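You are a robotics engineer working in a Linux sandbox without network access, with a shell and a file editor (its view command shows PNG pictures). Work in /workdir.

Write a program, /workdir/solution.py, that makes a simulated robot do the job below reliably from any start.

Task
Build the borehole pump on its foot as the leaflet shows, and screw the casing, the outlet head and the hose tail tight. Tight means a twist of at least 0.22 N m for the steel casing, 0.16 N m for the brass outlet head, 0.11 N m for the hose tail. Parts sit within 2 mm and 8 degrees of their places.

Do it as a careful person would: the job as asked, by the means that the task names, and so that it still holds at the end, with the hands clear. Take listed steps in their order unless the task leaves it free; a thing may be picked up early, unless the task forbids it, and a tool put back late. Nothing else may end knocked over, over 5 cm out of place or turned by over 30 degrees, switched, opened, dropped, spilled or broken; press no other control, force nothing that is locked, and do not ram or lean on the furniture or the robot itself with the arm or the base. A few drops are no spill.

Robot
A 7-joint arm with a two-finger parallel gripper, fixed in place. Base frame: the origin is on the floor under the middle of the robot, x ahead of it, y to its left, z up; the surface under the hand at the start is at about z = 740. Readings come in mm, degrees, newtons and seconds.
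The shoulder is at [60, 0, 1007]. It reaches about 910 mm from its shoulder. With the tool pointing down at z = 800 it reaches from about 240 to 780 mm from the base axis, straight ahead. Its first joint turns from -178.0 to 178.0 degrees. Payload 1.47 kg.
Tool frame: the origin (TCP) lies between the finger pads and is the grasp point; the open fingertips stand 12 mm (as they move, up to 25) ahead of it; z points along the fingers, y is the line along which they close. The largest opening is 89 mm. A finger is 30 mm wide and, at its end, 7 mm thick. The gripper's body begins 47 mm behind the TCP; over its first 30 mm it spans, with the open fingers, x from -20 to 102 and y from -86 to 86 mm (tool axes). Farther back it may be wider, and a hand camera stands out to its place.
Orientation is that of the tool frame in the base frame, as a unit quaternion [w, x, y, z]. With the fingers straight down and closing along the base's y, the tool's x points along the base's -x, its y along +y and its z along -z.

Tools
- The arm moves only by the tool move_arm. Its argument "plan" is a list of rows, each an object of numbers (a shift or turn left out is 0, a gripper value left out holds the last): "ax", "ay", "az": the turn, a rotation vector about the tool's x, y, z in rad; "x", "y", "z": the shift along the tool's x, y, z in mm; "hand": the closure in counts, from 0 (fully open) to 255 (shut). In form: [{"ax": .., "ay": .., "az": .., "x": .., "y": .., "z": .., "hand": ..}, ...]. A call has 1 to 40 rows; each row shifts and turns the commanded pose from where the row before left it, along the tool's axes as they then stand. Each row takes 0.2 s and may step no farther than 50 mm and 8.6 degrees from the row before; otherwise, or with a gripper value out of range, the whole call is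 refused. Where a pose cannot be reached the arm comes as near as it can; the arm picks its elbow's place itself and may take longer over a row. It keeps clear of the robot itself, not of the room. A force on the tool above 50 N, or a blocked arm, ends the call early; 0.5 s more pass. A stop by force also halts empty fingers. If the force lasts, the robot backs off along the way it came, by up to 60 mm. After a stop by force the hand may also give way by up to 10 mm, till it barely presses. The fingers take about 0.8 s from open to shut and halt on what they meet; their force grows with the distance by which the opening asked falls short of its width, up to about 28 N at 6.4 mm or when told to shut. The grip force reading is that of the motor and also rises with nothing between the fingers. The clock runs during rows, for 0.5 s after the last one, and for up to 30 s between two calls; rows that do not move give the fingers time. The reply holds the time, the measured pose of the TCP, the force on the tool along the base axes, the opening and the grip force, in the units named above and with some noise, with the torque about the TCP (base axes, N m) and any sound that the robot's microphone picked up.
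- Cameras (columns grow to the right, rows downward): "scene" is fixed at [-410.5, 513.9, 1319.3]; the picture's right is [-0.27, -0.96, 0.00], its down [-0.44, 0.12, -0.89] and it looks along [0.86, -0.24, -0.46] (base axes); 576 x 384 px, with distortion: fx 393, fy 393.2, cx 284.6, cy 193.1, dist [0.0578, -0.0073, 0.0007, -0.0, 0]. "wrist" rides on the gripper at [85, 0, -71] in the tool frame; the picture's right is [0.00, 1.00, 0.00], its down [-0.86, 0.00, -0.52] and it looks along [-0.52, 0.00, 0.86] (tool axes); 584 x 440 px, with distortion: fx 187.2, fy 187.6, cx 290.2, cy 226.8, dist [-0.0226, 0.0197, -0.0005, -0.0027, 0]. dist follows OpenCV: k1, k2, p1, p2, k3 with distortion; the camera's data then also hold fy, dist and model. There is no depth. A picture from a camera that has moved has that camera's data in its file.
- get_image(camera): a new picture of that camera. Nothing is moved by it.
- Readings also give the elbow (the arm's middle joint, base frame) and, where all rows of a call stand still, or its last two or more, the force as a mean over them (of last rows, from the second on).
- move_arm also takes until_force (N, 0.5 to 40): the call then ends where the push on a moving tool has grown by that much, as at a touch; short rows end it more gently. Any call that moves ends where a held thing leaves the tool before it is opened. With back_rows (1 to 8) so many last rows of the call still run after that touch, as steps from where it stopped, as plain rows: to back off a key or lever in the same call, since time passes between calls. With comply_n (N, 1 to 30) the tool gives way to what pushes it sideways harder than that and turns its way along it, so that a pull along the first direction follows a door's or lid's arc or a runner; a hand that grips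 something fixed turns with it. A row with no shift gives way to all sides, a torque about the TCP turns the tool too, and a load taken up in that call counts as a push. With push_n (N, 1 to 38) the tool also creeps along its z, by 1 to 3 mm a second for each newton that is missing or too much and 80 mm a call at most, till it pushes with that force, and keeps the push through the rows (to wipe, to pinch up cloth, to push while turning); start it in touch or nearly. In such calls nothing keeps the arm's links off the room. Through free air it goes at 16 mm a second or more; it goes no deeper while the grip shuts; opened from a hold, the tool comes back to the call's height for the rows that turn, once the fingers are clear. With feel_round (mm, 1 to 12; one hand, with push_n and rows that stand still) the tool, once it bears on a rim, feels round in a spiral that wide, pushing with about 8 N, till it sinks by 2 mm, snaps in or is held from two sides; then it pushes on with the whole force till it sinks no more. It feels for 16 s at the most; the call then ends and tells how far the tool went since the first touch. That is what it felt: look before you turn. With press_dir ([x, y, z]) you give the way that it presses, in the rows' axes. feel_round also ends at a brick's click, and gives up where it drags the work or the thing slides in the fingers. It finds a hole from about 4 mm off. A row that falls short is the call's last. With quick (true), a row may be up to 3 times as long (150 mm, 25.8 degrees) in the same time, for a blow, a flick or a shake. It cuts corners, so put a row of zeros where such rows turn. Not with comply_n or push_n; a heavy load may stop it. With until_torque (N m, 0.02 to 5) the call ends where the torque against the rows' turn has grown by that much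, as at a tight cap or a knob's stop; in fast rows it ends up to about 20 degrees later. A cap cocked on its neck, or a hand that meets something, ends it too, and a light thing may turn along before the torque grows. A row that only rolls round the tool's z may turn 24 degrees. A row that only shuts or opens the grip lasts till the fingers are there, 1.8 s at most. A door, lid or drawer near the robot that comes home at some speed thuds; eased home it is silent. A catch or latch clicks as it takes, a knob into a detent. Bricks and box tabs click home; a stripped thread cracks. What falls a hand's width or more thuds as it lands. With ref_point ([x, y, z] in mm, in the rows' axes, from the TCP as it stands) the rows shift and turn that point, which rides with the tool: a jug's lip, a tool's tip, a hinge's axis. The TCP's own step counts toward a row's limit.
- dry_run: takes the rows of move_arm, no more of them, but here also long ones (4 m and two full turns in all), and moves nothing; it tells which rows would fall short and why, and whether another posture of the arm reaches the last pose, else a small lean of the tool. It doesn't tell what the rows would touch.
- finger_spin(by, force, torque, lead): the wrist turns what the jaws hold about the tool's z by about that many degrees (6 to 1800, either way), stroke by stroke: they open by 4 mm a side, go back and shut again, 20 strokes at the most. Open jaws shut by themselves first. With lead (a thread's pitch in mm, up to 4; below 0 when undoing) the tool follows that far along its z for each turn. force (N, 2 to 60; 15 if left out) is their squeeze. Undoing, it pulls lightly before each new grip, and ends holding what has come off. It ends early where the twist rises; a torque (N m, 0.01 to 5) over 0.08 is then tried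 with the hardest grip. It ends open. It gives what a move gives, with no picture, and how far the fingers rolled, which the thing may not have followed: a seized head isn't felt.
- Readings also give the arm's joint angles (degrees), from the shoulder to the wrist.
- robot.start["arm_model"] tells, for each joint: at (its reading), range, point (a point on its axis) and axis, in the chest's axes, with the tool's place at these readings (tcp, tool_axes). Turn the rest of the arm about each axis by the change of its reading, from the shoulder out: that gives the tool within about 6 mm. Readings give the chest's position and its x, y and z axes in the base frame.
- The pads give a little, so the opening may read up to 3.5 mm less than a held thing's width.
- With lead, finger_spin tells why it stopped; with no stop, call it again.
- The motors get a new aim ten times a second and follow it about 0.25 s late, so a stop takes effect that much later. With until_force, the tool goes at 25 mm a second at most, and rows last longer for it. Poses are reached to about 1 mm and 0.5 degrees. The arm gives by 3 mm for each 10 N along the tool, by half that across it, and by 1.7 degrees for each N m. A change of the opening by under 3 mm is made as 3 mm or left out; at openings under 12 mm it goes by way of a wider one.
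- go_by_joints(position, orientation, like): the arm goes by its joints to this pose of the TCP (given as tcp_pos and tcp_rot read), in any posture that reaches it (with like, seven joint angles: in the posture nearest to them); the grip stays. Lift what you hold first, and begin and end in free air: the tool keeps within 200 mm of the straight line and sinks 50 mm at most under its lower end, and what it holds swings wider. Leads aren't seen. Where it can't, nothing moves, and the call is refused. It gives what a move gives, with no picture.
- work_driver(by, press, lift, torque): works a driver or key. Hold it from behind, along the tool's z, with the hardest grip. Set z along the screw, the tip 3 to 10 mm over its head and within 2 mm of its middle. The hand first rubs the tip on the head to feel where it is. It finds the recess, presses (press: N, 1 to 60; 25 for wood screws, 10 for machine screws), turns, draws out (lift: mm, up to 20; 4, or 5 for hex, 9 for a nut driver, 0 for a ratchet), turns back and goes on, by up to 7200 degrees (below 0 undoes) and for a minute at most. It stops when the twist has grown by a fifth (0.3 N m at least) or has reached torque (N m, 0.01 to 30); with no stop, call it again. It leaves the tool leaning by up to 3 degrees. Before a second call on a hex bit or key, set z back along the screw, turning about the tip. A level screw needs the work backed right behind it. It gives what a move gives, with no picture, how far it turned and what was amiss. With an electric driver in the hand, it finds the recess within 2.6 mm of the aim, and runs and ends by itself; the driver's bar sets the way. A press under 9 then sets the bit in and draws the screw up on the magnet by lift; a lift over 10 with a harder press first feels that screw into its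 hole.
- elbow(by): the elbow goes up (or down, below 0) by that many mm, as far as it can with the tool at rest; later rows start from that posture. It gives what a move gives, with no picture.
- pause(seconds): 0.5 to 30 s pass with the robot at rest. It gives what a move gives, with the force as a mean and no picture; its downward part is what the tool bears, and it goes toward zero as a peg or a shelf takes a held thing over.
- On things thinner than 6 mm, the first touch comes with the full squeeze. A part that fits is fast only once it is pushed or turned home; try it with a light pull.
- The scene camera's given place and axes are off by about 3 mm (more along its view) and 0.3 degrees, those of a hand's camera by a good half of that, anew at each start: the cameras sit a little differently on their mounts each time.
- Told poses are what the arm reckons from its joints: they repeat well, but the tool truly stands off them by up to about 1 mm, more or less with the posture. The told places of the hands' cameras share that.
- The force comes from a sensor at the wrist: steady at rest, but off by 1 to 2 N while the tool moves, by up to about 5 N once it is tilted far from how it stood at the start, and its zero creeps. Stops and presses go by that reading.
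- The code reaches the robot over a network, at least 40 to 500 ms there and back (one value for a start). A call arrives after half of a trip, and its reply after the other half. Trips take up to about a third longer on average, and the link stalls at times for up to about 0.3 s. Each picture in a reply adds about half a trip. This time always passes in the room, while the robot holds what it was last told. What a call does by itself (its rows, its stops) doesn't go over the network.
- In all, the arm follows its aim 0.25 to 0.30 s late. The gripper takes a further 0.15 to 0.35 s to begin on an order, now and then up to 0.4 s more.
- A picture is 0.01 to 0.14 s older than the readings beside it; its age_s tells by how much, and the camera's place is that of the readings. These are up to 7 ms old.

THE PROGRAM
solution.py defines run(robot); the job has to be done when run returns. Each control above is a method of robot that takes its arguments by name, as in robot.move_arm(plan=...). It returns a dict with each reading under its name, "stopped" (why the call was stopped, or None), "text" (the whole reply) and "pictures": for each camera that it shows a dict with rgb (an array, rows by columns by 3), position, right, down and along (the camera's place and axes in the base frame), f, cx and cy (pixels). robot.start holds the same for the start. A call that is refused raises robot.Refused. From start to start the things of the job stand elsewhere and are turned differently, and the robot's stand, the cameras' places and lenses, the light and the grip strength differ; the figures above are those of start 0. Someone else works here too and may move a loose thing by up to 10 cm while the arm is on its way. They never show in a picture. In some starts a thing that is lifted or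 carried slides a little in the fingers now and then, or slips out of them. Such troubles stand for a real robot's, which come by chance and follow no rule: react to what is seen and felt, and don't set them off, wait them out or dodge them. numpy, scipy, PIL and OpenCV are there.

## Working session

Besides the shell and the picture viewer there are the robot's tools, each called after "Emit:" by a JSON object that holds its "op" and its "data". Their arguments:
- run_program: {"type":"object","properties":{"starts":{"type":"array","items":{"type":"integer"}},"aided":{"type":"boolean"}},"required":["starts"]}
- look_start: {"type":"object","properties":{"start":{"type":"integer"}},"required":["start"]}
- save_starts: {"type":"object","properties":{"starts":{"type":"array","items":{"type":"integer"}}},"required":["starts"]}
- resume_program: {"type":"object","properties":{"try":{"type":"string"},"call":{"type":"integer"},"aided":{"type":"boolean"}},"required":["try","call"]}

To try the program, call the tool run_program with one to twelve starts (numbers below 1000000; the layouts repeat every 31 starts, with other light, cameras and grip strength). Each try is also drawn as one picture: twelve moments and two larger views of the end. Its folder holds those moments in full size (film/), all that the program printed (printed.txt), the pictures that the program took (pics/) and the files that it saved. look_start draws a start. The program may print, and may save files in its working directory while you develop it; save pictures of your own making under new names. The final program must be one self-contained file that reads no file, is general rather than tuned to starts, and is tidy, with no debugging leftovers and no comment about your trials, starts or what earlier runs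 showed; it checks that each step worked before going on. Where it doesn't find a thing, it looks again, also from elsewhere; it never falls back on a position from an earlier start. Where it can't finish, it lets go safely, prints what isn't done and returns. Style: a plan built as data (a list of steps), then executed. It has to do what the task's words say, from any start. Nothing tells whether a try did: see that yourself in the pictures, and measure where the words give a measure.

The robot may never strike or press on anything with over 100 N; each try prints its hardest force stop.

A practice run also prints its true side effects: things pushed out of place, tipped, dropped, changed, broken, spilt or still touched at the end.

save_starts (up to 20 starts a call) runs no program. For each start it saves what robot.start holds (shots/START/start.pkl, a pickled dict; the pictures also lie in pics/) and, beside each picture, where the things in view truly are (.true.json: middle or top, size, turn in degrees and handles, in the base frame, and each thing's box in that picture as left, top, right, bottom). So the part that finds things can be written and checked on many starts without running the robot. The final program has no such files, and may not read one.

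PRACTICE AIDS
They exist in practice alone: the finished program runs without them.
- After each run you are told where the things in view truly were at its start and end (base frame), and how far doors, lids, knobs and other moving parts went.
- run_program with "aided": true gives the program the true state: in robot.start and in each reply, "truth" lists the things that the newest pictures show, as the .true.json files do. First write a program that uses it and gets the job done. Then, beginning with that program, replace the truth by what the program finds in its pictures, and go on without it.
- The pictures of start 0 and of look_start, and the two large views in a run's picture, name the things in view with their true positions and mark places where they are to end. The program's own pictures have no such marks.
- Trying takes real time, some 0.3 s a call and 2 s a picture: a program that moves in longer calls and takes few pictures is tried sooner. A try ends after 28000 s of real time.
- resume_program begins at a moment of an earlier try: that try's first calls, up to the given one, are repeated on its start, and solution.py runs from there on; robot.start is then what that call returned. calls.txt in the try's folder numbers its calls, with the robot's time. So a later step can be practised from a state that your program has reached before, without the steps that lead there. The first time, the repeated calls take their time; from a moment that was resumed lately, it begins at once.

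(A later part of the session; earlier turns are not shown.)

```bash
cd /workdir && ls && wc -l src/*.py dev/*.py && cat src/a_geometry.py src/b_parts.py
```

```text
dev
pics
runs
shots
solution.py
src
start0
tmp
  152 src/a_geometry.py
  105 src/b_parts.py
  213 src/c_vision.py
  129 src/d_bench.py
   31 dev/arm0.py
   27 dev/armx.py
   49 dev/base.py
   23 dev/ex1.py
   33 dev/ex2.py
   12 dev/ex3.py
   20 dev/ex4.py
   13 dev/io_.py
   32 dev/kin.py
   13 dev/lib.py
    2 dev/model1.py
    8 dev/mont.py
   40 dev/survey_data.py
   48 dev/vis0.py
   23 dev/x1.py
    9 dev/x10.py
   14 dev/x11.py
   13 dev/x2.py
   28 dev/x3.py
   13 dev/x4.py
    9 dev/x5.py
   10 dev/x6.py
   17 dev/x7.py
   12 dev/x8.py
   12 dev/x9.py
 1110 total
"""Builds the borehole pump on its foot and screws the casing, outlet head and hose tail tight.

Lengths are in mm and angles in degrees, in the base frame unless a name says otherwise.
"""
from dataclasses import dataclass, field, replace

import cv2
import numpy as np
from scipy import ndimage
from scipy.optimize import least_squares
from scipy.spatial.transform import Rotation

TABLE = 740.0
UP = np.array([0.0, 0.0, 1.0])
SHOULDER = np.array([60.0, 0.0, 0.0])
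CAMERA = np.array([85.0, 0.0, -71.0])   # the wrist camera in the tool frame
LEAN = 33.0   # at this lean the camera looks straight down and the shaft passes the palm


class Trouble(Exception):
    """A step did not work out; the message says what was seen or felt."""


# ---------------------------------------------------------------- geometry

def wrap(angle, period=360.0):
    return (angle + period / 2) % period - period / 2


def heading(angle):
    return np.array([np.cos(np.radians(angle)), np.sin(np.radians(angle)), 0.0])


def bearing(vector):
    return float(np.degrees(np.arctan2(vector[1], vector[0])))


def turn(rotation_vector):
    return cv2.Rodrigues(np.radians(np.asarray(rotation_vector, float)))[0]


def apart(a, b):
    """Distance seen from above."""
    return float(np.hypot(a[0] - b[0], a[1] - b[1]))


def at_height(point, z):
    return np.array([point[0], point[1], z], float)


def fingertip(opening):
    """How far the fingertips stand ahead of the TCP; they swing on 55 mm links."""
    return float(np.sqrt(55 ** 2 - (opening / 2 - 9) ** 2) - 30)


def hand_pieces(opening):
    """The hand as convex pieces in the tool frame, each given by two rectangles; the pads come first."""
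    half, tip = opening / 2, fingertip(opening)
    fingers = [(((-15, 15), (half, half + 7), tip), ((-15, 15), (half, half + 13), tip - 42)),
               (((-9, 9), (half + 6, half + 14), tip - 27), ((-14, 14), (half, half + 20), tip - 42)),
               (((-14, 14), (half, half + 20), tip - 42), ((-14, 14), (half / 2, half + 34), -47)),
               (((-14, 14), (0, half + 34), -47), ((-14, 14), (0, half + 42), -77))]
    body = [(((-20, 20), (-50, 50), -47), ((-37, 37), (-50, 50), -75)),
            (((-37, 37), (-50, 50), -75), ((-45, 45), (-50, 50), -170)),
            (((-57, -36), (-17, 17), -79), ((-57, -36), (-17, 17), -114)),
            (((72, 98), (-13, 13), -55), ((68, 102), (-13, 13), -95)),
            (((35, 85), (-10, 10), -85), ((35, 60), (-10, 10), -125))]

    def corners(piece, side=1):
        return np.array([[[(x, side * y, z) for y in ys] for x in xs] for xs, ys, z in piece], float)

    return [corners(piece, side) for piece in fingers for side in (1, -1)] + [corners(piece) for piece in body]


@dataclass(frozen=True, eq=False)
class Pose:
    """A tool pose with the fingers closing level.

    yaw is the direction of the camera's side; lean swings the fingers towards that side.
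    """
    at: np.ndarray
    yaw: float
    lean: float

    @property
    def axes(self):
        return turn([0, 0, self.yaw]) @ np.diag([1.0, -1.0, -1.0]) @ turn([0, self.lean, 0])

    @staticmethod
    def placing(tool_point, point, yaw, lean):
        """The pose that brings a point of the tool frame to a point in the room."""
        return Pose(point - Pose(point, yaw, lean).axes @ tool_point, yaw, lean)

    def raised(self, by):
        return replace(self, at=self.at + by * UP)

    def at_height(self, z):
        return replace(self, at=at_height(self.at, z))

    def way_to(self, goal, step=40.0, swing=7.5):
        """Poses up to goal. Long ways curve round the shoulder; the wrist never winds past its stop."""
        a, b = self.at - SHOULDER, goal.at - SHOULDER
        sweep = wrap(bearing(b) - bearing(a))
        spin = sweep + wrap(goal.yaw - bearing(b)) - wrap(self.yaw - bearing(a))
        tip = goal.lean - self.lean
        length = np.linalg.norm(b - a) * (1 + np.radians(sweep) ** 2 / 6)
        count = int(max(1, np.ceil(length / step), np.ceil(np.hypot(spin, tip) / swing)))
        way = []
        for f in np.arange(1, count + 1) / count:
            radius = (1 - f) * np.hypot(*a[:2]) + f * np.hypot(*b[:2])
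            point = SHOULDER + radius * heading(bearing(a) + f * sweep) + (a[2] + f * (b[2] - a[2])) * UP
            way.append(Pose(point, self.yaw + f * spin, self.lean + f * tip))
        return way


class Kinematics:
    """The arm's chain, used to judge reach and where the links are."""

    def __init__(self, start):
        model, chest = start["arm_model"], np.array(start["chest position"])
        self.zero, self.limits = np.array(model["at"]), np.array(model["range"])
        self.points, self.tcp = model["point"] + chest, model["tcp"] + chest
        self.axes = np.array([axis / np.linalg.norm(axis) for axis in np.array(model["axis"])])
        self.tool = Rotation.from_matrix(np.transpose(model["tool_axes"])).as_matrix()

    def forward(self, joints):
        rotation, shift, points, axes = np.eye(3), np.zeros(3), [], []
        for point, axis, angle in zip(self.points, self.axes, joints - self.zero):
            points.append(rotation @ point + shift)
            axes.append(rotation @ axis)
            step = turn(axis * angle)
            shift = shift + rotation @ (point - step @ point)
            rotation = rotation @ step
        return rotation @ self.tcp + shift, rotation @ self.tool, np.array(points), np.array(axes)

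    def solve(self, pose):
        """Joint angles for the pose with the elbow up, or None if it is out of reach."""
        facing, axes = bearing(pose.at - SHOULDER), pose.axes
        joints = np.array([facing, 20, 0, 90, 0, 70 - pose.lean / 2, wrap(facing - pose.yaw)])
        for _ in range(40):
            tcp, tool, points, joint_axes = self.forward(joints)
            error = np.r_[pose.at - tcp, 200 * cv2.Rodrigues(axes @ tool.T)[0].ravel(),
                          -200 * np.radians(joints[2])]
            if np.abs(error).max() < 0.3:
                return joints
            jacobian = np.vstack([np.cross(joint_axes, tcp - points).T, 200 * joint_axes.T, 200 * np.eye(7)[2]])
            step = np.linalg.solve(jacobian.T @ jacobian + 30 * np.eye(7), jacobian.T @ error)
            joints = np.clip(joints + np.degrees(step) / max(1, np.abs(step).max() / 0.4),
                             self.limits[:, 0] + 6, self.limits[:, 1] - 6)
        return None



# ---------------------------------------------------------------- the parts and the plan

@dataclass(frozen=True)
class Kind:
    """A part's shape about its axis and how it is handled. Heights count from its lower end."""
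    name: str
    colour: str
    outline: tuple   # corners of the outer shape as (radius, height)
    bore: float      # radius of the hole right through it
    rims: tuple      # circles that show from above as (radius, height, +1 if the part lies inside)
    hold: float      # where the fingertips cross its axis for fitting
    lean: float      # the tool's lean for fitting
    rests: tuple = (0, 90, 180)   # tilts at which it can lie on the bench

    @property
    def height(self):
        return self.outline[-1][1]

    @property
    def radius(self):
        return max(r for r, _ in self.outline)

    @property
    def waist(self):
        """The height of the middle of its widest section."""
        return float(np.mean([z for r, z in self.outline if r == self.radius]))

    def width_at(self, height):
        return 2 * float(np.interp(height, *np.transpose(self.outline)[::-1]))


SCREEN = Kind("intake screen", "blue", ((30, 0), (30, 22)), 28, ((30, 22, 1),), 14, LEAN, (0, 90))
IMPELLER = Kind("impeller", "cream", ((19.4, 0), (19.4, 11)), 5.5, ((19.4, 11, 1), (5.5, 11, -1)), 4.8, LEAN)
DIFFUSER = Kind("diffuser", "black", ((24.5, 0), (24.5, 19), (21.7, 22)), 7.3,
                ((24.5, 19, 1), (7.3, 22, -1)), 9, LEAN)
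GUIDE = Kind("shaft guide", "green", ((24.5, 0), (24.5, 30)), 4.5, ((24.5, 29, 1),), 14, 45)
POPPET = Kind("poppet", "red", ((3.5, 0), (3.5, 13), (20, 13), (20, 16.5), (6.2, 17), (6.2, 30)), 0,
              ((20, 16, 1),), 22.5, 45, (0, 38, 135, 180))
CASING = Kind("casing", "steel", ((27.5, 0), (27.5, 144)), 25, ((25, 144, 1),), 114, 45)
HEAD = Kind("outlet head", "brass", ((24.5, 0), (24.5, 5), (27.5, 5), (27.5, 18), (13, 28), (13, 35.5)), 8,
            ((27.5, 18, 1),), 9, 45, (0, 90, 145, 180))
TAIL = Kind("hose tail", "steel", ((8, 0), (8, 9), (12, 9), (12, 20), (6.7, 20), (6.7, 46)), 4,
            ((4, 46, -1),), 27, 45)


@dataclass(frozen=True)
class Step:
    """One picture of the leaflet: a part, the height of its seat over the bench, and its twist in N m."""
    kind: Kind
    seat: float
    twist: float = 0.0


PLAN = [
    Step(SCREEN, 28),
    *(step for stage in range(5) for step in (Step(IMPELLER, 67 + 19 * stage), Step(DIFFUSER, 64 + 19 * stage))),
    Step(GUIDE, 159),
    Step(POPPET, 176),
    Step(CASING, 52, twist=0.22),
    Step(HEAD, 190.5, twist=0.16),
    Step(TAIL, 217, twist=0.11),
]
CIRCLE = np.array([heading(angle) for angle in range(0, 360, 15)])


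@dataclass(frozen=True, eq=False)
class Part:
    """A part in the room: the middle of its axis, and the direction of its upper end."""
    kind: Kind
    centre: np.ndarray
    axis: np.ndarray

    @staticmethod
    def resting(kind, place, tilt=0.0, towards=0.0):
        sin, cos = np.sin(np.radians(tilt)), np.cos(np.radians(tilt))
        rise = max(r * abs(sin) - (z - kind.height / 2) * cos for r, z in kind.outline)
        return Part(kind, at_height(place, TABLE + rise), sin * heading(towards) + cos * UP)

    @property
    def tilt(self):
        return float(np.degrees(np.arccos(np.clip(self.axis[2], -1, 1))))

    @property
    def lowest(self):
        return float(self.rings(self.kind.outline)[..., 2].min())

    def at(self, height):
        return self.centre + (height - self.kind.height / 2) * self.axis

    def rings(self, corners, circle=CIRCLE):
        """Points round the axis for each (radius, height)."""
        towards = heading(bearing(self.axis))
        across = np.array([-towards[1], towards[0], 0.0])
        along = self.axis[2] * towards - (self.axis @ towards) * UP
        spokes = circle[:, :1] * along + circle[:, 1:2] * across
        return np.array([self.at(z) + r * spokes for r, z in corners])

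    def surface(self, spacing=3.0):
        """Points all over the outer shape."""
        outline = np.array([(0, 0), *self.kind.outline, (0, self.kind.height)], float)
        corners = [np.linspace(a, b, int(np.linalg.norm(b - a) / spacing) + 2) for a, b in zip(outline, outline[1:])]
        circle = np.array([heading(angle) for angle in range(0, 360, 6)])
        return self.rings(np.vstack(corners), circle).reshape(-1, 3)
```

```bash
cd /workdir && cat src/c_vision.py src/d_bench.py
```

```text
# ---------------------------------------------------------------- pictures

def ramp(value, low, high):
    return np.clip((value - low) / (high - low), 0, 1).astype(np.float32)


def blur(image, sigma):
    return cv2.GaussianBlur(np.asarray(image, np.float32), (0, 0), sigma)


def sample(image, pixels):
    return ndimage.map_coordinates(image, [pixels[..., 1], pixels[..., 0]], order=1, output=np.float32)


def fill(mask, pixels, value=1.0):
    cv2.fillConvexPoly(mask, cv2.convexHull(np.int32(pixels.reshape(-1, 2) * 16)), value, shift=4)


class View:
    """A picture with its camera. Colours are measured against the bench's own, seen at the points `ground`."""

    def __init__(self, picture, ground, hand=()):
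        self.position = np.array(picture["position"], float)
        self.axes = np.array([picture[name] for name in ("right", "down", "along")], float)
        self.focus, self.middle = np.array([picture["f"], picture["fy"]]), np.array([picture["cx"], picture["cy"]])
        self.lens = picture["dist"]
        rgb = blur(picture["rgb"], 0.6)
        self.clear = np.ones(rgb.shape[:2], np.float32)
        for piece in hand:
            fill(self.clear, self.project(piece), 0.0)
        self.clear = cv2.erode(self.clear, np.ones((3, 3)))
        columns, rows = np.int32(self.project(ground[self.sees(ground)])).T
        colour = rgb / (np.median(rgb[rows, columns], axis=0) if len(rows) > 20 else np.median(rgb, axis=(0, 1)))
        self._sort_colours(colour)

    def _sort_colours(self, colour):
        red, green, blue = np.moveaxis(colour, 2, 0)
        grey = colour.mean(axis=2)
        warm, tint = (red - blue) / (grey + 0.15), (green - (red + blue) / 2) / (grey + 0.15)
        neutral = ramp(np.abs(warm), 0.2, 0.1) * ramp(np.abs(tint), 0.1, 0.05)
        light = np.ones_like(grey)
        for low in (0.72, 0.8, 0.85):
            plain = (np.abs(warm) < 0.05) & (np.abs(tint) < 0.04) & (grey > low * light) & (grey < 1.25 * light)
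            light = (blur(grey * plain, 14) + 0.003) / (blur(plain, 14) + 0.003)
        shade = grey / light
        slope = np.hypot(*np.gradient(shade))
        steel = np.maximum.reduce([ramp(np.abs(shade - 0.97), 0.12, 0.3), ramp(blur(slope, 1), 0.025, 0.07)])
        # how surely a pixel has each colour, and a measure of that colour that mixes linearly at edges
        self.likeness = {
            "blue": ramp(warm, -0.1, -0.3),
            "cream": ramp(shade, 1.05, 1.3) * ramp(warm, 0.03, 0.08) * ramp(warm, 0.35, 0.25),
            "black": ramp(shade, 0.85, 0.68) * neutral,
            "green": ramp(tint, 0.08, 0.22),
            "red": ramp(tint, -0.1, -0.3),
            "brass": ramp(warm, 0.15, 0.45) * ramp(tint, 0.025, 0.06) * ramp(tint, 0.3, 0.2),
            "steel": steel * neutral,
            "bench": ramp(np.abs(blur(warm, 1)), 0.09, 0.05) * ramp(np.abs(tint), 0.08, 0.04) * ramp(shade, 0.55, 0.7),
        }
        self.contrast = {"blue": blue - red, "cream": grey, "black": -grey, "green": green - (red + blue) / 2,
                         "red": red - green, "brass": (red + green) / 2 - blue, "steel": -grey}

    def project(self, points):
        local = (points - self.position) @ self.axes.T
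        flat = np.clip(local[..., :2] / np.maximum(local[..., 2:], 1), -2.5, 2.5)
        x, y = flat[..., 0], flat[..., 1]
        k1, k2, p1, p2, _ = self.lens
        square = np.minimum(x * x + y * y, 4.5)
        bulge = 1 + square * (k1 + square * k2) + 2 * (p1 * y + p2 * x)
        return np.stack([x * bulge + p2 * square, y * bulge + p1 * square], -1) * self.focus + self.middle

    def sees(self, points):
        return sample(self.clear, self.project(points)) > 0.99

    def scale(self, point):
        """Pixels for each mm at that point."""
        return self.focus[0] / max((point - self.position) @ self.axes[2], 1)

    def silhouette(self, part, margin=0):
        """The part's mask within a window of the picture, and that window."""
        kind = part.kind
        pixels = self.project(part.rings([*kind.outline, (kind.bore, 0), (kind.bore, kind.height)]))
        size = self.clear.shape[::-1]
        low = np.clip(np.int32(pixels.min(axis=(0, 1))) - margin - 1, 0, np.subtract(size, 1))
        high = np.clip(np.int32(pixels.max(axis=(0, 1))) + margin + 3, low + 1, size)
        fine = (pixels - low) * 3 + 1
        mask, near, far = np.zeros((3, 3 * (high[1] - low[1]), 3 * (high[0] - low[0])), np.float32)
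        for section in range(len(kind.outline) - 1):
            fill(mask, fine[section:section + 2])
        if kind.bore:
            fill(near, fine[-1])
            fill(far, fine[-2])
        mask = cv2.resize(mask * (1 - near * far), tuple(high - low), interpolation=cv2.INTER_AREA)
        return mask, np.s_[low[1]:high[1], low[0]:high[0]]

    def blank(self, part):
        """Takes what the part covers out of all further matching."""
        mask, window = self.silhouette(part, margin=3)
        self.clear[window] *= cv2.dilate(mask, np.ones((3, 3))) < 0.3


def evidence(views, part):
    """The area in mm² that the part covers in its own colour, less what it covers in others."""
    total, doubt = 0.0, 0.35 if part.kind.colour == "steel" else 0.5
    for view in views:
        mask, window = view.silhouette(part)
        gain = (view.likeness[part.kind.colour][window] - doubt) * view.clear[window]
        total += (mask * gain).sum() / view.scale(part.centre) ** 2
    return total


def agreement(views, part):
    """From 0 to 1: the part's colour fills its outline and ends there."""
    inside, outside = np.full(2, 1e-3), np.full(2, 1e-3)
    for view in views:
        mask, window = view.silhouette(part, margin=5)
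        band = (cv2.dilate(mask, np.ones((9, 9))) > 0.5) & (cv2.dilate(mask, np.ones((3, 3))) < 0.5)
        clear, likeness = view.clear[window], view.likeness[part.kind.colour][window]
        inside += (mask * clear * likeness).sum(), (mask * clear).sum()
        outside += (band * clear * likeness).sum(), (band * clear).sum()
    return inside[0] / (inside[1] + 10) - outside[0] / (outside[1] + 10)


def climb(score, start, steps, rounds=4):
    """A pattern search for the top of score; returns the best numbers and their score."""
    best, top = np.array(start, float), score(*start)
    for size in 0.5 ** np.arange(rounds):
        for _ in range(6):
            before = top
            for step in size * np.vstack([np.diag(steps), -np.diag(steps)]):
                value = score(*(best + step))
                if value > top:
                    best, top = best + step, value
            if top == before:
                break
    return best, top


def tipped(part, shift, swing):
    """The part moved by shift and swung about its middle by two angles square to its axis."""
    first, second = part.rings([(1, 0)], CIRCLE[[0, 6]])[0] - part.at(0)
    return replace(part, centre=part.centre + shift, axis=turn(swing[0] * first + swing[1] * second) @ part.axis)


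def match_pose(views, kind, place):
    """The pose near place that explains the views best. Standing upright wins unless another is clearly better."""
    def lying(tilt, towards, rounds):
        steps = (5, 5, 15) if tilt % 180 else (5, 5)
        best, top = climb(lambda x, y, towards=0: evidence(views, Part.resting(kind, (x, y), tilt, towards)),
                          (*place[:2], towards)[:len(steps)], steps, rounds)
        return top, Part.resting(kind, best, tilt, best[-1])

    top, part = lying(0, 0, 4)
    place = part.centre
    trials = [(tilt, towards) for tilt in kind.rests[1:] for towards in (range(0, 360, 30) if tilt < 180 else [0])]
    trials.sort(key=lambda trial: -evidence(views, Part.resting(kind, place, *trial)))
    margin = 0.07 * abs(top) + 20
    rival_top, rival = max((lying(*trial, 3) for trial in trials[:3]), key=lambda result: result[0])
    if rival_top > top + margin:
        top, part = rival_top, rival

    def free(*change):
        moved = tipped(part, change[:3], change[3:])
        return evidence(views, moved) - 30 * max(0, TABLE - moved.lowest)

    change, free_top = climb(free, np.zeros(5), (4, 4, 6, 12, 12), 3)
    return tipped(part, change[:3], change[3:]) if free_top > top + margin else part


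def fit_rims(view, part, slack, reach=3.0):
    """Fits the part's rims to the edges in one picture.

    slack is how far the part may be off: along x, y and z, and swung either way.
    Returns the part and the share of the visible rim that lies on an edge.
    """
    corners, sides = [rim[:2] for rim in part.kind.rims], np.array([rim[2] for rim in part.kind.rims])
    circle = np.array([heading(angle) for angle in range(0, 360, 5)])
    change = np.zeros(5)

    def pixels(change):
        return view.project(tipped(part, change[:3], change[3:]).rings(corners, circle))

    for span in np.array([1, 0.6, 0.3, 0.3]) * reach * view.scale(part.centre) + 1:
        rim = pixels(change)
        outward = rim - rim.mean(axis=1, keepdims=True)
        outward *= (sides[:, None] / np.linalg.norm(outward, axis=2))[..., None]
        steps = np.arange(-span - 1, span + 1.01, 0.25)
        across = sample(view.contrast[part.kind.colour], rim[:, :, None] + steps[:, None] * outward[:, :, None])
        drop, steps = across[..., :-8] - across[..., 8:], steps[4:-4]
        weight = np.maximum(drop, 0) ** 8 * np.exp(-(steps / span) ** 2) + 1e-30
        edge = rim + ((weight * steps).sum(axis=2) / weight.sum(axis=2))[..., None] * outward
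        visible = np.minimum(sample(view.clear, edge + outward), sample(view.clear, edge - outward)) > 0.99
        trust = visible * ramp(drop.max(axis=2), 0.02, 0.1)

        def misses(change):
            return ((pixels(change) - edge) * outward).sum(axis=2)

        change = least_squares(lambda change: np.r_[(misses(change) * trust).ravel(), change / slack * 0.5],
                               change, loss="cauchy", f_scale=max(0.4, span / 5), x_scale=slack, max_nfev=15).x
    on_edge = (np.abs(misses(change)) < 0.8) & (trust > 0.5)
    return tipped(part, change[:3], change[3:]), on_edge.sum() / (visible.sum() + 10)


def ring_values(view, image, part, radius, height):
    """The image at every third degree round the upright part."""
    circle = np.array([heading(angle) for angle in range(0, 360, 3)])
    return sample(image, view.project(part.at(height) + radius * circle))


def hex_corner(values):
    """The bearing of a corner of a hexagon, from values round a circle that peak at its corners."""
    return float(-np.degrees(np.angle(np.fft.rfft(values)[6])) / 6)


# ---------------------------------------------------------------- the bench

CELL = 2.0
GRID = np.stack(np.meshgrid(np.arange(-420, 460, CELL), np.arange(-680, 680, CELL), indexing="ij"), -1)
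TUBE = Kind("pump", "brass", ((30, 0), (30, 1)), 0, (), 0, 0)


def disc(radius):
    return cv2.getStructuringElement(cv2.MORPH_ELLIPSE, (2 * round(radius / CELL) + 1,) * 2)


def from_above(views, points, colour):
    """For each view: how much the points show a colour, and whether they are seen."""
    maps = [view.project(points).astype(np.float32) for view in views]
    return (np.array([cv2.remap(view.likeness[colour], pixels, None, cv2.INTER_LINEAR) for view, pixels in zip(views, maps)]),
            np.array([cv2.remap(view.clear, pixels, None, cv2.INTER_NEAREST) for view, pixels in zip(views, maps)]))


class Bench:
    """What stands on the bench, in a frame at the pump's foot: u away from the robot and v to the left."""

    def __init__(self, foot, facing):
        self.foot, self.facing = at_height(foot, TABLE), facing
        self.ahead = np.array([heading(facing), heading(facing + 90)])
        self.ground = self.point(GRID[110:290:6, 130:520:6]).reshape(-1, 3)
        self.built = 65.0    # height of the pump's body so far
        self.parts = []
        self.bare = self.clutter = self.leaflet = np.zeros(GRID.shape[:2], np.float32)

    def point(self, uv, height=0.0):
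        return self.foot + np.asarray(uv) @ self.ahead + height * UP

    def cells(self, points):
        index = np.rint(((points - self.foot) @ self.ahead.T - GRID[0, 0]) / CELL).astype(int)
        return np.clip(index[..., 0], 0, GRID.shape[0] - 1), np.clip(index[..., 1], 0, GRID.shape[1] - 1)

    def blank_pump(self, view):
        """Takes the foot and what is built on it out of a view."""
        plate = [self.point((u, v), z) for u in (-42, 42) for v in (-64, 64) for z in (0, 14)]
        fill(view.clear, view.project(np.array(plate)), 0.0)
        for radius, height in ((33, self.built + 3), (14, max(176, self.built + 40))):
            fill(view.clear, view.project(self.foot + np.array([radius * CIRCLE, radius * CIRCLE + height * UP])), 0.0)

    def _map_leaflet(self, views):
        """The leaflet leans back from its lower edge. Maps it and takes it out of the views."""
        paper, seen = from_above(views, self.point(GRID), "cream")
        paper = np.float32((paper * seen).sum(axis=0) > 0.5 * seen.sum(axis=0)) * (np.abs(GRID[..., 1]) < 420)
        sheet = cv2.morphologyEx(cv2.morphologyEx(paper, cv2.MORPH_CLOSE, disc(3)), cv2.MORPH_OPEN, np.ones((3, 40)))
        if sheet.sum() < 500:
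            raise Trouble("the leaflet is not in sight")
        front = GRID[:, 0, 0][sheet.sum(axis=1) > 100].min() - 6
        edge = GRID[(sheet > 0) & (GRID[..., 0] < front + 22)][:, 1]
        right, left = edge.min() - 6, edge.max() + 6
        within = (GRID[..., 0] >= front) & (GRID[..., 1] > right) & (GRID[..., 1] < left)
        self.leaflet = np.float32(within * np.minimum(8 + (GRID[..., 0] - front) * 1.5, 270))
        self.leaflet_corners = np.array([self.point((front + back, v), z) for v in (right, left)
                                         for back, z in ((0, 0), (180, 265), (235, 0))])
        for view in views:
            self.blank_leaflet(view)

    def blank_leaflet(self, view):
        corners = self.leaflet_corners
        edges = np.linspace(corners[:, None], corners[None], 8).reshape(-1, 3)
        fill(view.clear, view.project(edges), 0.0)

    def _spots(self, views, kind, height):
        """A map that peaks where a patch of the kind's colour and size has bench round it."""
        points = self.point(GRID[::2, ::2], height)
        colour, seen = from_above(views, points, kind.colour)
        bench, _ = from_above(views, points, "bench")
        inner, outer = (round(kind.radius * size / (4 * CELL)) * 2 + 1 for size in (1.8, 4.5))

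        def mean(images, size):
            return cv2.blur((images * seen).sum(axis=0), (size, size)) / (cv2.blur(seen.sum(axis=0), (size, size)) + 0.3)

        return (mean(colour, inner) - mean(colour, outer)) * ramp(mean(bench, outer), 0.1, 0.4)

    def _find(self, views, kind, count):
        spots, found = self._spots(views, kind, kind.height / 2 if kind is not CASING else kind.radius), []
        for _ in range(count + 3):
            peak = np.unravel_index(spots.argmax(), spots.shape)
            if len(found) == count or spots[peak] < 0.05:
                break
            place = self.point(GRID[::2, ::2][peak])
            part = match_pose([view for view in views if apart(view.position, place) < 520], kind, place)
            good = agreement(views, part) > (0.25 if kind.colour == "steel" else 0.45)
            for centre in (place, part.centre):
                spots[np.linalg.norm(self.point(GRID[::2, ::2]) - at_height(centre, TABLE), axis=2) < kind.radius + 8] = 0
            if good:
                found.append(part)
                for view in views:
                    view.blank(part)
        return found

    def _find_standing_casing(self, views):
        """The casing's side has the bench's colour, but its dark mouth shows from everywhere."""
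        dark, seen = from_above(views, self.point(GRID, CASING.height), "black")
        mouth, around = disc(21) / disc(21).sum(), disc(40) - np.pad(disc(30), 5)
        scores = [np.where(cv2.erode(visible, disc(8)), cv2.filter2D(image, -1, mouth)
                           - cv2.filter2D(image, -1, around / around.sum()), 9) for image, visible in zip(dark, seen)]
        score = np.min(scores, axis=0) * (np.sum(np.less(scores, 9), axis=0) > 1)
        peak = np.unravel_index(blur(score, 1).argmax(), score.shape)
        if score[peak] < 0.35:
            return []
        part = Part.resting(CASING, self.point(GRID[peak]))
        for view in views:
            view.blank(part)
        return [part]

    def take_stock(self, views, wanted):
        """Finds the loose parts of the kinds in the list `wanted`, and maps all else that stands about."""
        for view in views:
            self.blank_pump(view)
        self.parts = self._find_standing_casing(views) if CASING in wanted else []
        self._map_leaflet(views)
        for kind in (POPPET, GUIDE, SCREEN, HEAD, IMPELLER, DIFFUSER, CASING, TAIL):
            missing = wanted.count(kind) - len(self.of_kind(kind))
            if missing:
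                self.parts += self._find(views, kind, missing)
        bench, seen = from_above(views, self.point(GRID), "bench")
        plain = cv2.morphologyEx(np.uint8((bench * seen).max(axis=0) > 0.5), cv2.MORPH_OPEN, disc(4))
        unseen = seen.max(axis=0) < 0.5
        self.clutter = cv2.morphologyEx(np.uint8((plain == 0) & ~unseen), cv2.MORPH_OPEN, disc(6))
        self.bare = plain

    def of_kind(self, kind):
        return [part for part in self.parts if part.kind is kind]
```

```bash
cd /workdir; cat dev/lib.py dev/io_.py dev/arm0.py; cat tmp/v1.py
```

```text
import glob, json, pickle, time, sys
for _f in sorted(glob.glob('/workdir/src/*.py')): exec(compile(open(_f).read(), _f, 'exec'))
exec(open('/workdir/dev/io_.py').read())
np.set_printoptions(precision=1, suppress=True, linewidth=200)
KINDS = {'screen': SCREEN, 'impeller': IMPELLER, 'diffuser': DIFFUSER, 'guide': GUIDE, 'poppet': POPPET, 'casing': CASING, 'head': HEAD, 'tail': TAIL}
def kind_of(t): return ([k for n, k in KINDS.items() if n in t['name']] + [None])[0]
def tool_of(c):
    "tool origin and axes from a wrist picture"
    y = c['right']; z = .857 * c['along'] - .515 * c['down']; z /= np.linalg.norm(z); x = np.cross(y, z); R = np.stack([x, y, z], 1)
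    return c['position'] - R @ CAMERA, R
def mkview(c, ground, w=88.8):
    p, R = tool_of(c)
    return View(c, ground, [p + q @ R.T for q in hand_pieces(w)[:6] + hand_pieces(w)[8:9]])
import json,pickle,numpy as np,cv2
def loadpic(path):
    c=json.load(open(path[:-4]+'.json'))
    for k in('position','right','down','along','dist'): c[k]=np.array(c[k],float)
    c['rgb']=cv2.imread(path)[...,::-1].copy()
    return c
def start(s): return pickle.load(open(f'/workdir/shots/{s}/start.pkl','rb'))
def truth(s):
    T={}
    for c in('scene','wrist'):
        for t in json.load(open(f'/workdir/shots/{s}/pics/000_{c}.true.json'))['things']:
            T[(t['name'],tuple(t['centre']))]=t
    return list(T.values())

class Arm:
    def __init__(self, robot):
        self.robot, self.reading = robot, robot.start
        self.kinematics = Kinematics(robot.start) if 'arm_model' in robot.start else Kinematics(MODEL)
        self.sync()
    def sync(self):
        w, x, y, z = self.reading['tcp_rot']; R = Rotation.from_quat([x, y, z, w]).as_matrix()
        yaw = bearing(R[:, 1]) + 90
        self.pose = Pose(np.array(self.reading['tcp_pos']), yaw, float(np.degrees(np.arctan2(R[:, 2] @ heading(yaw), -R[2, 2]))))
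    def rep(self, tag):
        r = self.reading
        print(tag, r['t'], np.round(r['tcp_pos'], 1), 'err', np.round(r['tcp_pos'] - self.pose.at, 1), (r['stopped'] or '')[:70], 'F', r['force'], r['wrist_torque'], 'o', r['opening'], r['finger_force'])
    def jump(self, P):
        q = self.kinematics.solve(P); x, y, z, w = Rotation.from_matrix(P.axes).as_quat()
        self.reading = self.robot.go_by_joints(position=P.at.tolist(), orientation=[w, x, y, z], like=q.tolist()); self.pose = P
    def move(self, *goals, step=40, swing=7.5, **k):
        c = self.pose; rows = []
        for g in goals:
            for n in c.way_to(g, step, swing):
                d = c.axes.T @ (n.at - c.at); rv = cv2.Rodrigues(c.axes.T @ n.axes)[0].ravel()
                rows.append(dict(zip(('x', 'y', 'z', 'ax', 'ay', 'az'), np.r_[d, rv].tolist()))); c = n
        for i in range(0, len(rows), 40):
            self.reading = self.robot.move_arm(plan=rows[i:i + 40], **k)
            if self.reading['stopped']:
                self.pose = c.at_height(self.reading['tcp_pos'][2]); return False
        self.pose = c; return True
    def opening(self, w):
        self.reading = self.robot.move_arm(plan=[dict(hand=float(np.clip((89.2 - w) / 0.351, 0, 255)))])
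    def look(self, c='wrist'):
        r = self.robot.get_image(camera=c); self.truth = r.get('truth'); return r['pictures'][c]
exec(open('dev/lib.py').read())
B=json.load(open('dev/bench.json')); out=[]
for s in (map(int,sys.argv[1:]) if sys.argv[1:] else (0,2,4,11,15,17,18,20,28,13,3,10)):
    b=Bench(B[str(s)][0],B[str(s)][1]); fs=sorted(glob.glob(f'runs/008_start{s}/pics/*wrist.png'))[1:]
    t0=time.time(); V=[mkview(loadpic(f),b.ground) for f in fs[7:11]]; t1=time.time()
    b.take_stock(V,[st.kind for st in PLAN]); t2=time.time(); msg=[]
    for t in truth(s):
        k=kind_of(t); P=b.of_kind(k)
        if not P: msg.append('MISS '+k.name); continue
        p=min(P,key=lambda p:apart(p.centre,t['centre'])); e=p.centre-t['centre']
        if np.linalg.norm(e)>3 or abs(p.tilt-t['tilt'])>5: msg.append('%s e%s tilt %.0f/%d'%(k.name,e,p.tilt,t['tilt']))
    print(s,'%.1f %.1f'%(t1-t0,t2-t1),len(b.parts),(b.leaflet_corners[0]-b.foot)@b.ahead.T,(b.leaflet_corners[3]-b.foot)@b.ahead.T,'; '.join(msg))
    im=np.dstack([b.bare*120,b.leaflet*.9,b.clutter*200]).astype(np.uint8)
    for p in b.parts: i,j=b.cells(p.surface()); im[i,j]=255
    out.append(cv2.resize(im[::-1,::-1],None,fx=.6,fy=.6,interpolation=cv2.INTER_AREA))
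out+=[out[0]*0]*(-len(out)%3)
cv2.imwrite('tmp/a.png',np.vstack([np.hstack(out[i:i+3]) for i in range(0,len(out),3)]))
```

```bash
cd /workdir; cat dev/bench.json | head -c 1500; echo; cat dev/survey_data.py; ls runs | head -60; ls runs/008_start0/pics
```

```text
{"0": [[442.0, 296.0], 45.0], "1": [[517.0, 47.0], 0.0], "2": [[547.0, 395.0], 45.0], "3": [[472.0, 329.0], 45.0], "4": [[451.0, 290.0], 45.0], "5": [[514.0, 287.0], 44.5], "6": [[586.0, 287.0], 44.5], "7": [[445.0, 362.0], 45.0], "8": [[556.0, 395.0], 45.0], "9": [[481.0, 326.0], 45.0], "10": [[514.0, 365.0], 44.0], "11": [[589.0, 206.0], 44.5], "12": [[481.0, 320.0], 44.5], "13": [[490.0, 326.0], 44.5], "14": [[517.0, 359.0], 45.0], "15": [[412.0, 386.0], 45.0], "16": [[478.0, 260.0], 45.0], "17": [[520.0, 353.0], 45.0], "18": [[448.0, 290.0], 45.0], "19": [[550.0, 257.0], 45.0], "20": [[517.0, -145.0], -0.5], "21": [[550.0, 326.0], 45.0], "22": [[544.0, 263.0], 45.0], "23": [[568.0, 173.0], 0.0], "24": [[556.0, 251.0], 45.0], "25": [[553.0, 251.0], 44.5], "26": [[517.0, 290.0], 44.5], "27": [[571.0, 77.0], 0.5], "28": [[619.0, -112.0], 0.0], "29": [[622.0, -109.0], 0.0], "30": [[547.0, 254.0], 44.5]}
import sys
def project(cam, P):
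    d = np.asarray(P, float) - cam['position']
    z = d @ cam['along']
    x, y = d @ cam['right'] / z, d @ cam['down'] / z
    k1, k2, p1, p2, k3 = cam['dist']
    r2 = x * x + y * y
    g = 1 + r2 * (k1 + r2 * (k2 + r2 * k3))
    return np.stack([cam['f'] * x * g + cam['cx'], cam['fy'] * y * g + cam['cy']], -1)
def run(robot):
    K = Kinematics(robot.start); st = {}
    k = min(BENCH, key=lambda k: sum(min(apart(t['centre'], c) for c in BENCH[k][2]) for t in robot.start['truth']))
    F = np.array([*BENCH[k][0], TABLE]); b = BENCH[k][1]
    def jump(P):
        q = K.solve(P); x, y, z, w = Rotation.from_matrix(P.axes).as_quat()
        robot.go_by_joints(position=P.at.tolist(), orientation=[w, x, y, z], like=q.tolist()); st['c'] = P
    def go(P):
        c = st['c']; rows = []
        for n in c.way_to(P):
            d = c.axes.T @ (n.at - c.at); rv = cv2.Rodrigues(c.axes.T @ n.axes)[0].ravel()
            rows.append(dict(zip(('x', 'y', 'z', 'ax', 'ay', 'az'), np.r_[d, rv].tolist()))); c = n
        for i in range(0, len(rows), 40): r = robot.move_arm(plan=rows[i:i + 40])
        st['c'] = P; e = np.linalg.norm(r['tcp_pos'] - P.at); st['q'] = r['joint angles']
        if e > 2.5 or r['stopped']: print('short', e, r['stopped'], r['joint angles'])
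    def shot(): robot.get_image(camera='wrist')
    e1, e2 = heading(b), heading(b + 90); az = bearing(F - SHOULDER)
    jump(Pose.placing(CAMERA, F + 360 * UP, az, LEAN)); shot()
    go(Pose.placing(CAMERA, F + 270 * UP, az, LEAN)); shot()
    for dy in (0, 120, -120):
        go(Pose(F + 195 * UP, az + dy, 0)); shot()
    go(Pose.placing(CAMERA, F + 275 * UP, az - 90, 0)); shot()
    go(Pose.placing(CAMERA, F + 275 * UP, az + 90, 0)); shot()
    for v, s in ((-40, 1), (220, 1), (40, -1), (-240, -1)):
        go(Pose.placing(CAMERA, F + 350 * UP + v * e2 - 10 * e1, b + s * 80, LEAN)); shot()
    for t in BENCH[k][3]:
        p = np.array(t[1]); a = bearing(p - SHOULDER); r = apart(p, SHOULDER)
        p = SHOULDER + min(r, 800) * heading(a); yaw = a if r > 420 else a + 90
        P = Pose.placing(CAMERA, at_height(p, TABLE + t[2]), yaw, LEAN)
        go(P.at_height(1000)); go(P); shot(); go(P.at_height(1000))
    print(k, st['q'])
002_start1
004_start1
005_start1
006_start1
007_start1
008_start0
008_start10
008_start11
008_start13
008_start15
008_start17
008_start18
008_start2
008_start20
008_start28
008_start3
008_start4
009_start1
010_start1
011_start1
012_start1
013_start1
014_start1
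015_start1
016_start1
017_start1
018_start1
019_start1
020_start1
021_start1
000_scene.json
000_scene.png
000_wrist.json
000_wrist.png
002_wrist.json
002_wrist.png
005_wrist.json
005_wrist.png
007_wrist.json
007_wrist.png
010_wrist.json
010_wrist.png
013_wrist.json
013_wrist.png
015_wrist.json
015_wrist.png
018_wrist.json
018_wrist.png
020_wrist.json
020_wrist.png
023_wrist.json
023_wrist.png
026_wrist.json
026_wrist.png
028_wrist.json
028_wrist.png
032_wrist.json
032_wrist.png
037_wrist.json
037_wrist.png
```

View /workdir/start0/pics/000_scene.png

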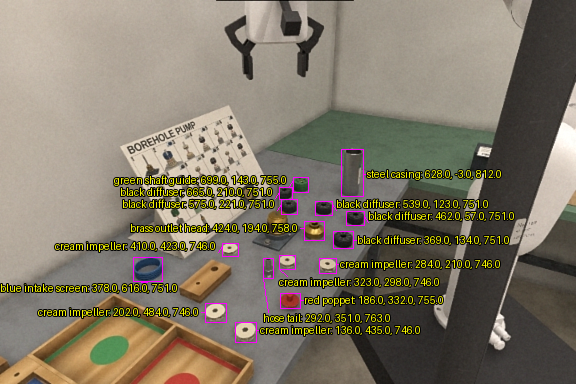

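View /workdir/start0/pics/000_wrist.png

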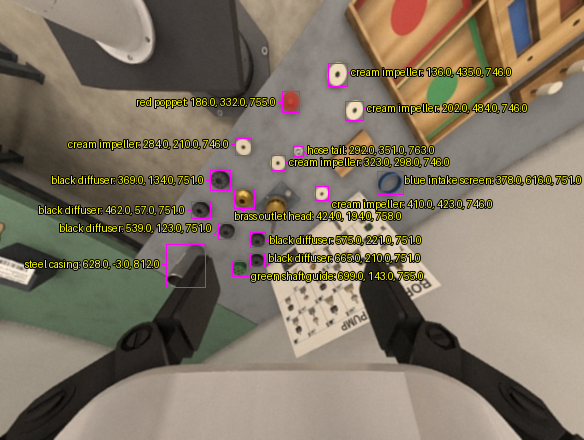

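```bash
cd /workdir && cat dev/mont.py && python dev/mont.py tmp/a.png 0 0 584 440 1 3 $(ls runs/008_start0/pics/*wrist.png | sed -n '2,4p;9,14p') && cat runs/008_start0/pics/002_wrist.json
```

```text
import sys,cv2,numpy as np
# usage: mont.py out x0 y0 x1 y1 scale cols files...
out=sys.argv[1]; x0,y0,x1,y1=map(int,sys.argv[2:6]); s=float(sys.argv[6]); n=int(sys.argv[7])
T=[]
for f in sys.argv[8:]:
    im=cv2.resize(cv2.imread(f)[y0:y1,x0:x1],None,fx=s,fy=s,interpolation=cv2.INTER_CUBIC if s>1 else cv2.INTER_AREA); cv2.putText(im,f.split('/')[-1][:3],(2,12),0,.45,(0,255,255)); T.append(im)
T+=[T[0]*0]*(-len(T)%n)
cv2.imwrite(out,np.vstack([np.hstack(T[i:i+n]) for i in range(0,len(T),n)]))
{"position": [443.0, 295.9, 1099.3], "right": [0.6144, -0.7889, -0.0007], "down": [-0.7885, -0.6141, -0.0329], "along": [0.0255, 0.0208, -0.9995], "f": 187.2, "cx": 290.2, "cy": 226.8, "fy": 187.6, "dist": [-0.0226, 0.0197, -0.0005, -0.0027, 0], "model": "radial", "age_s": 0.025}
```

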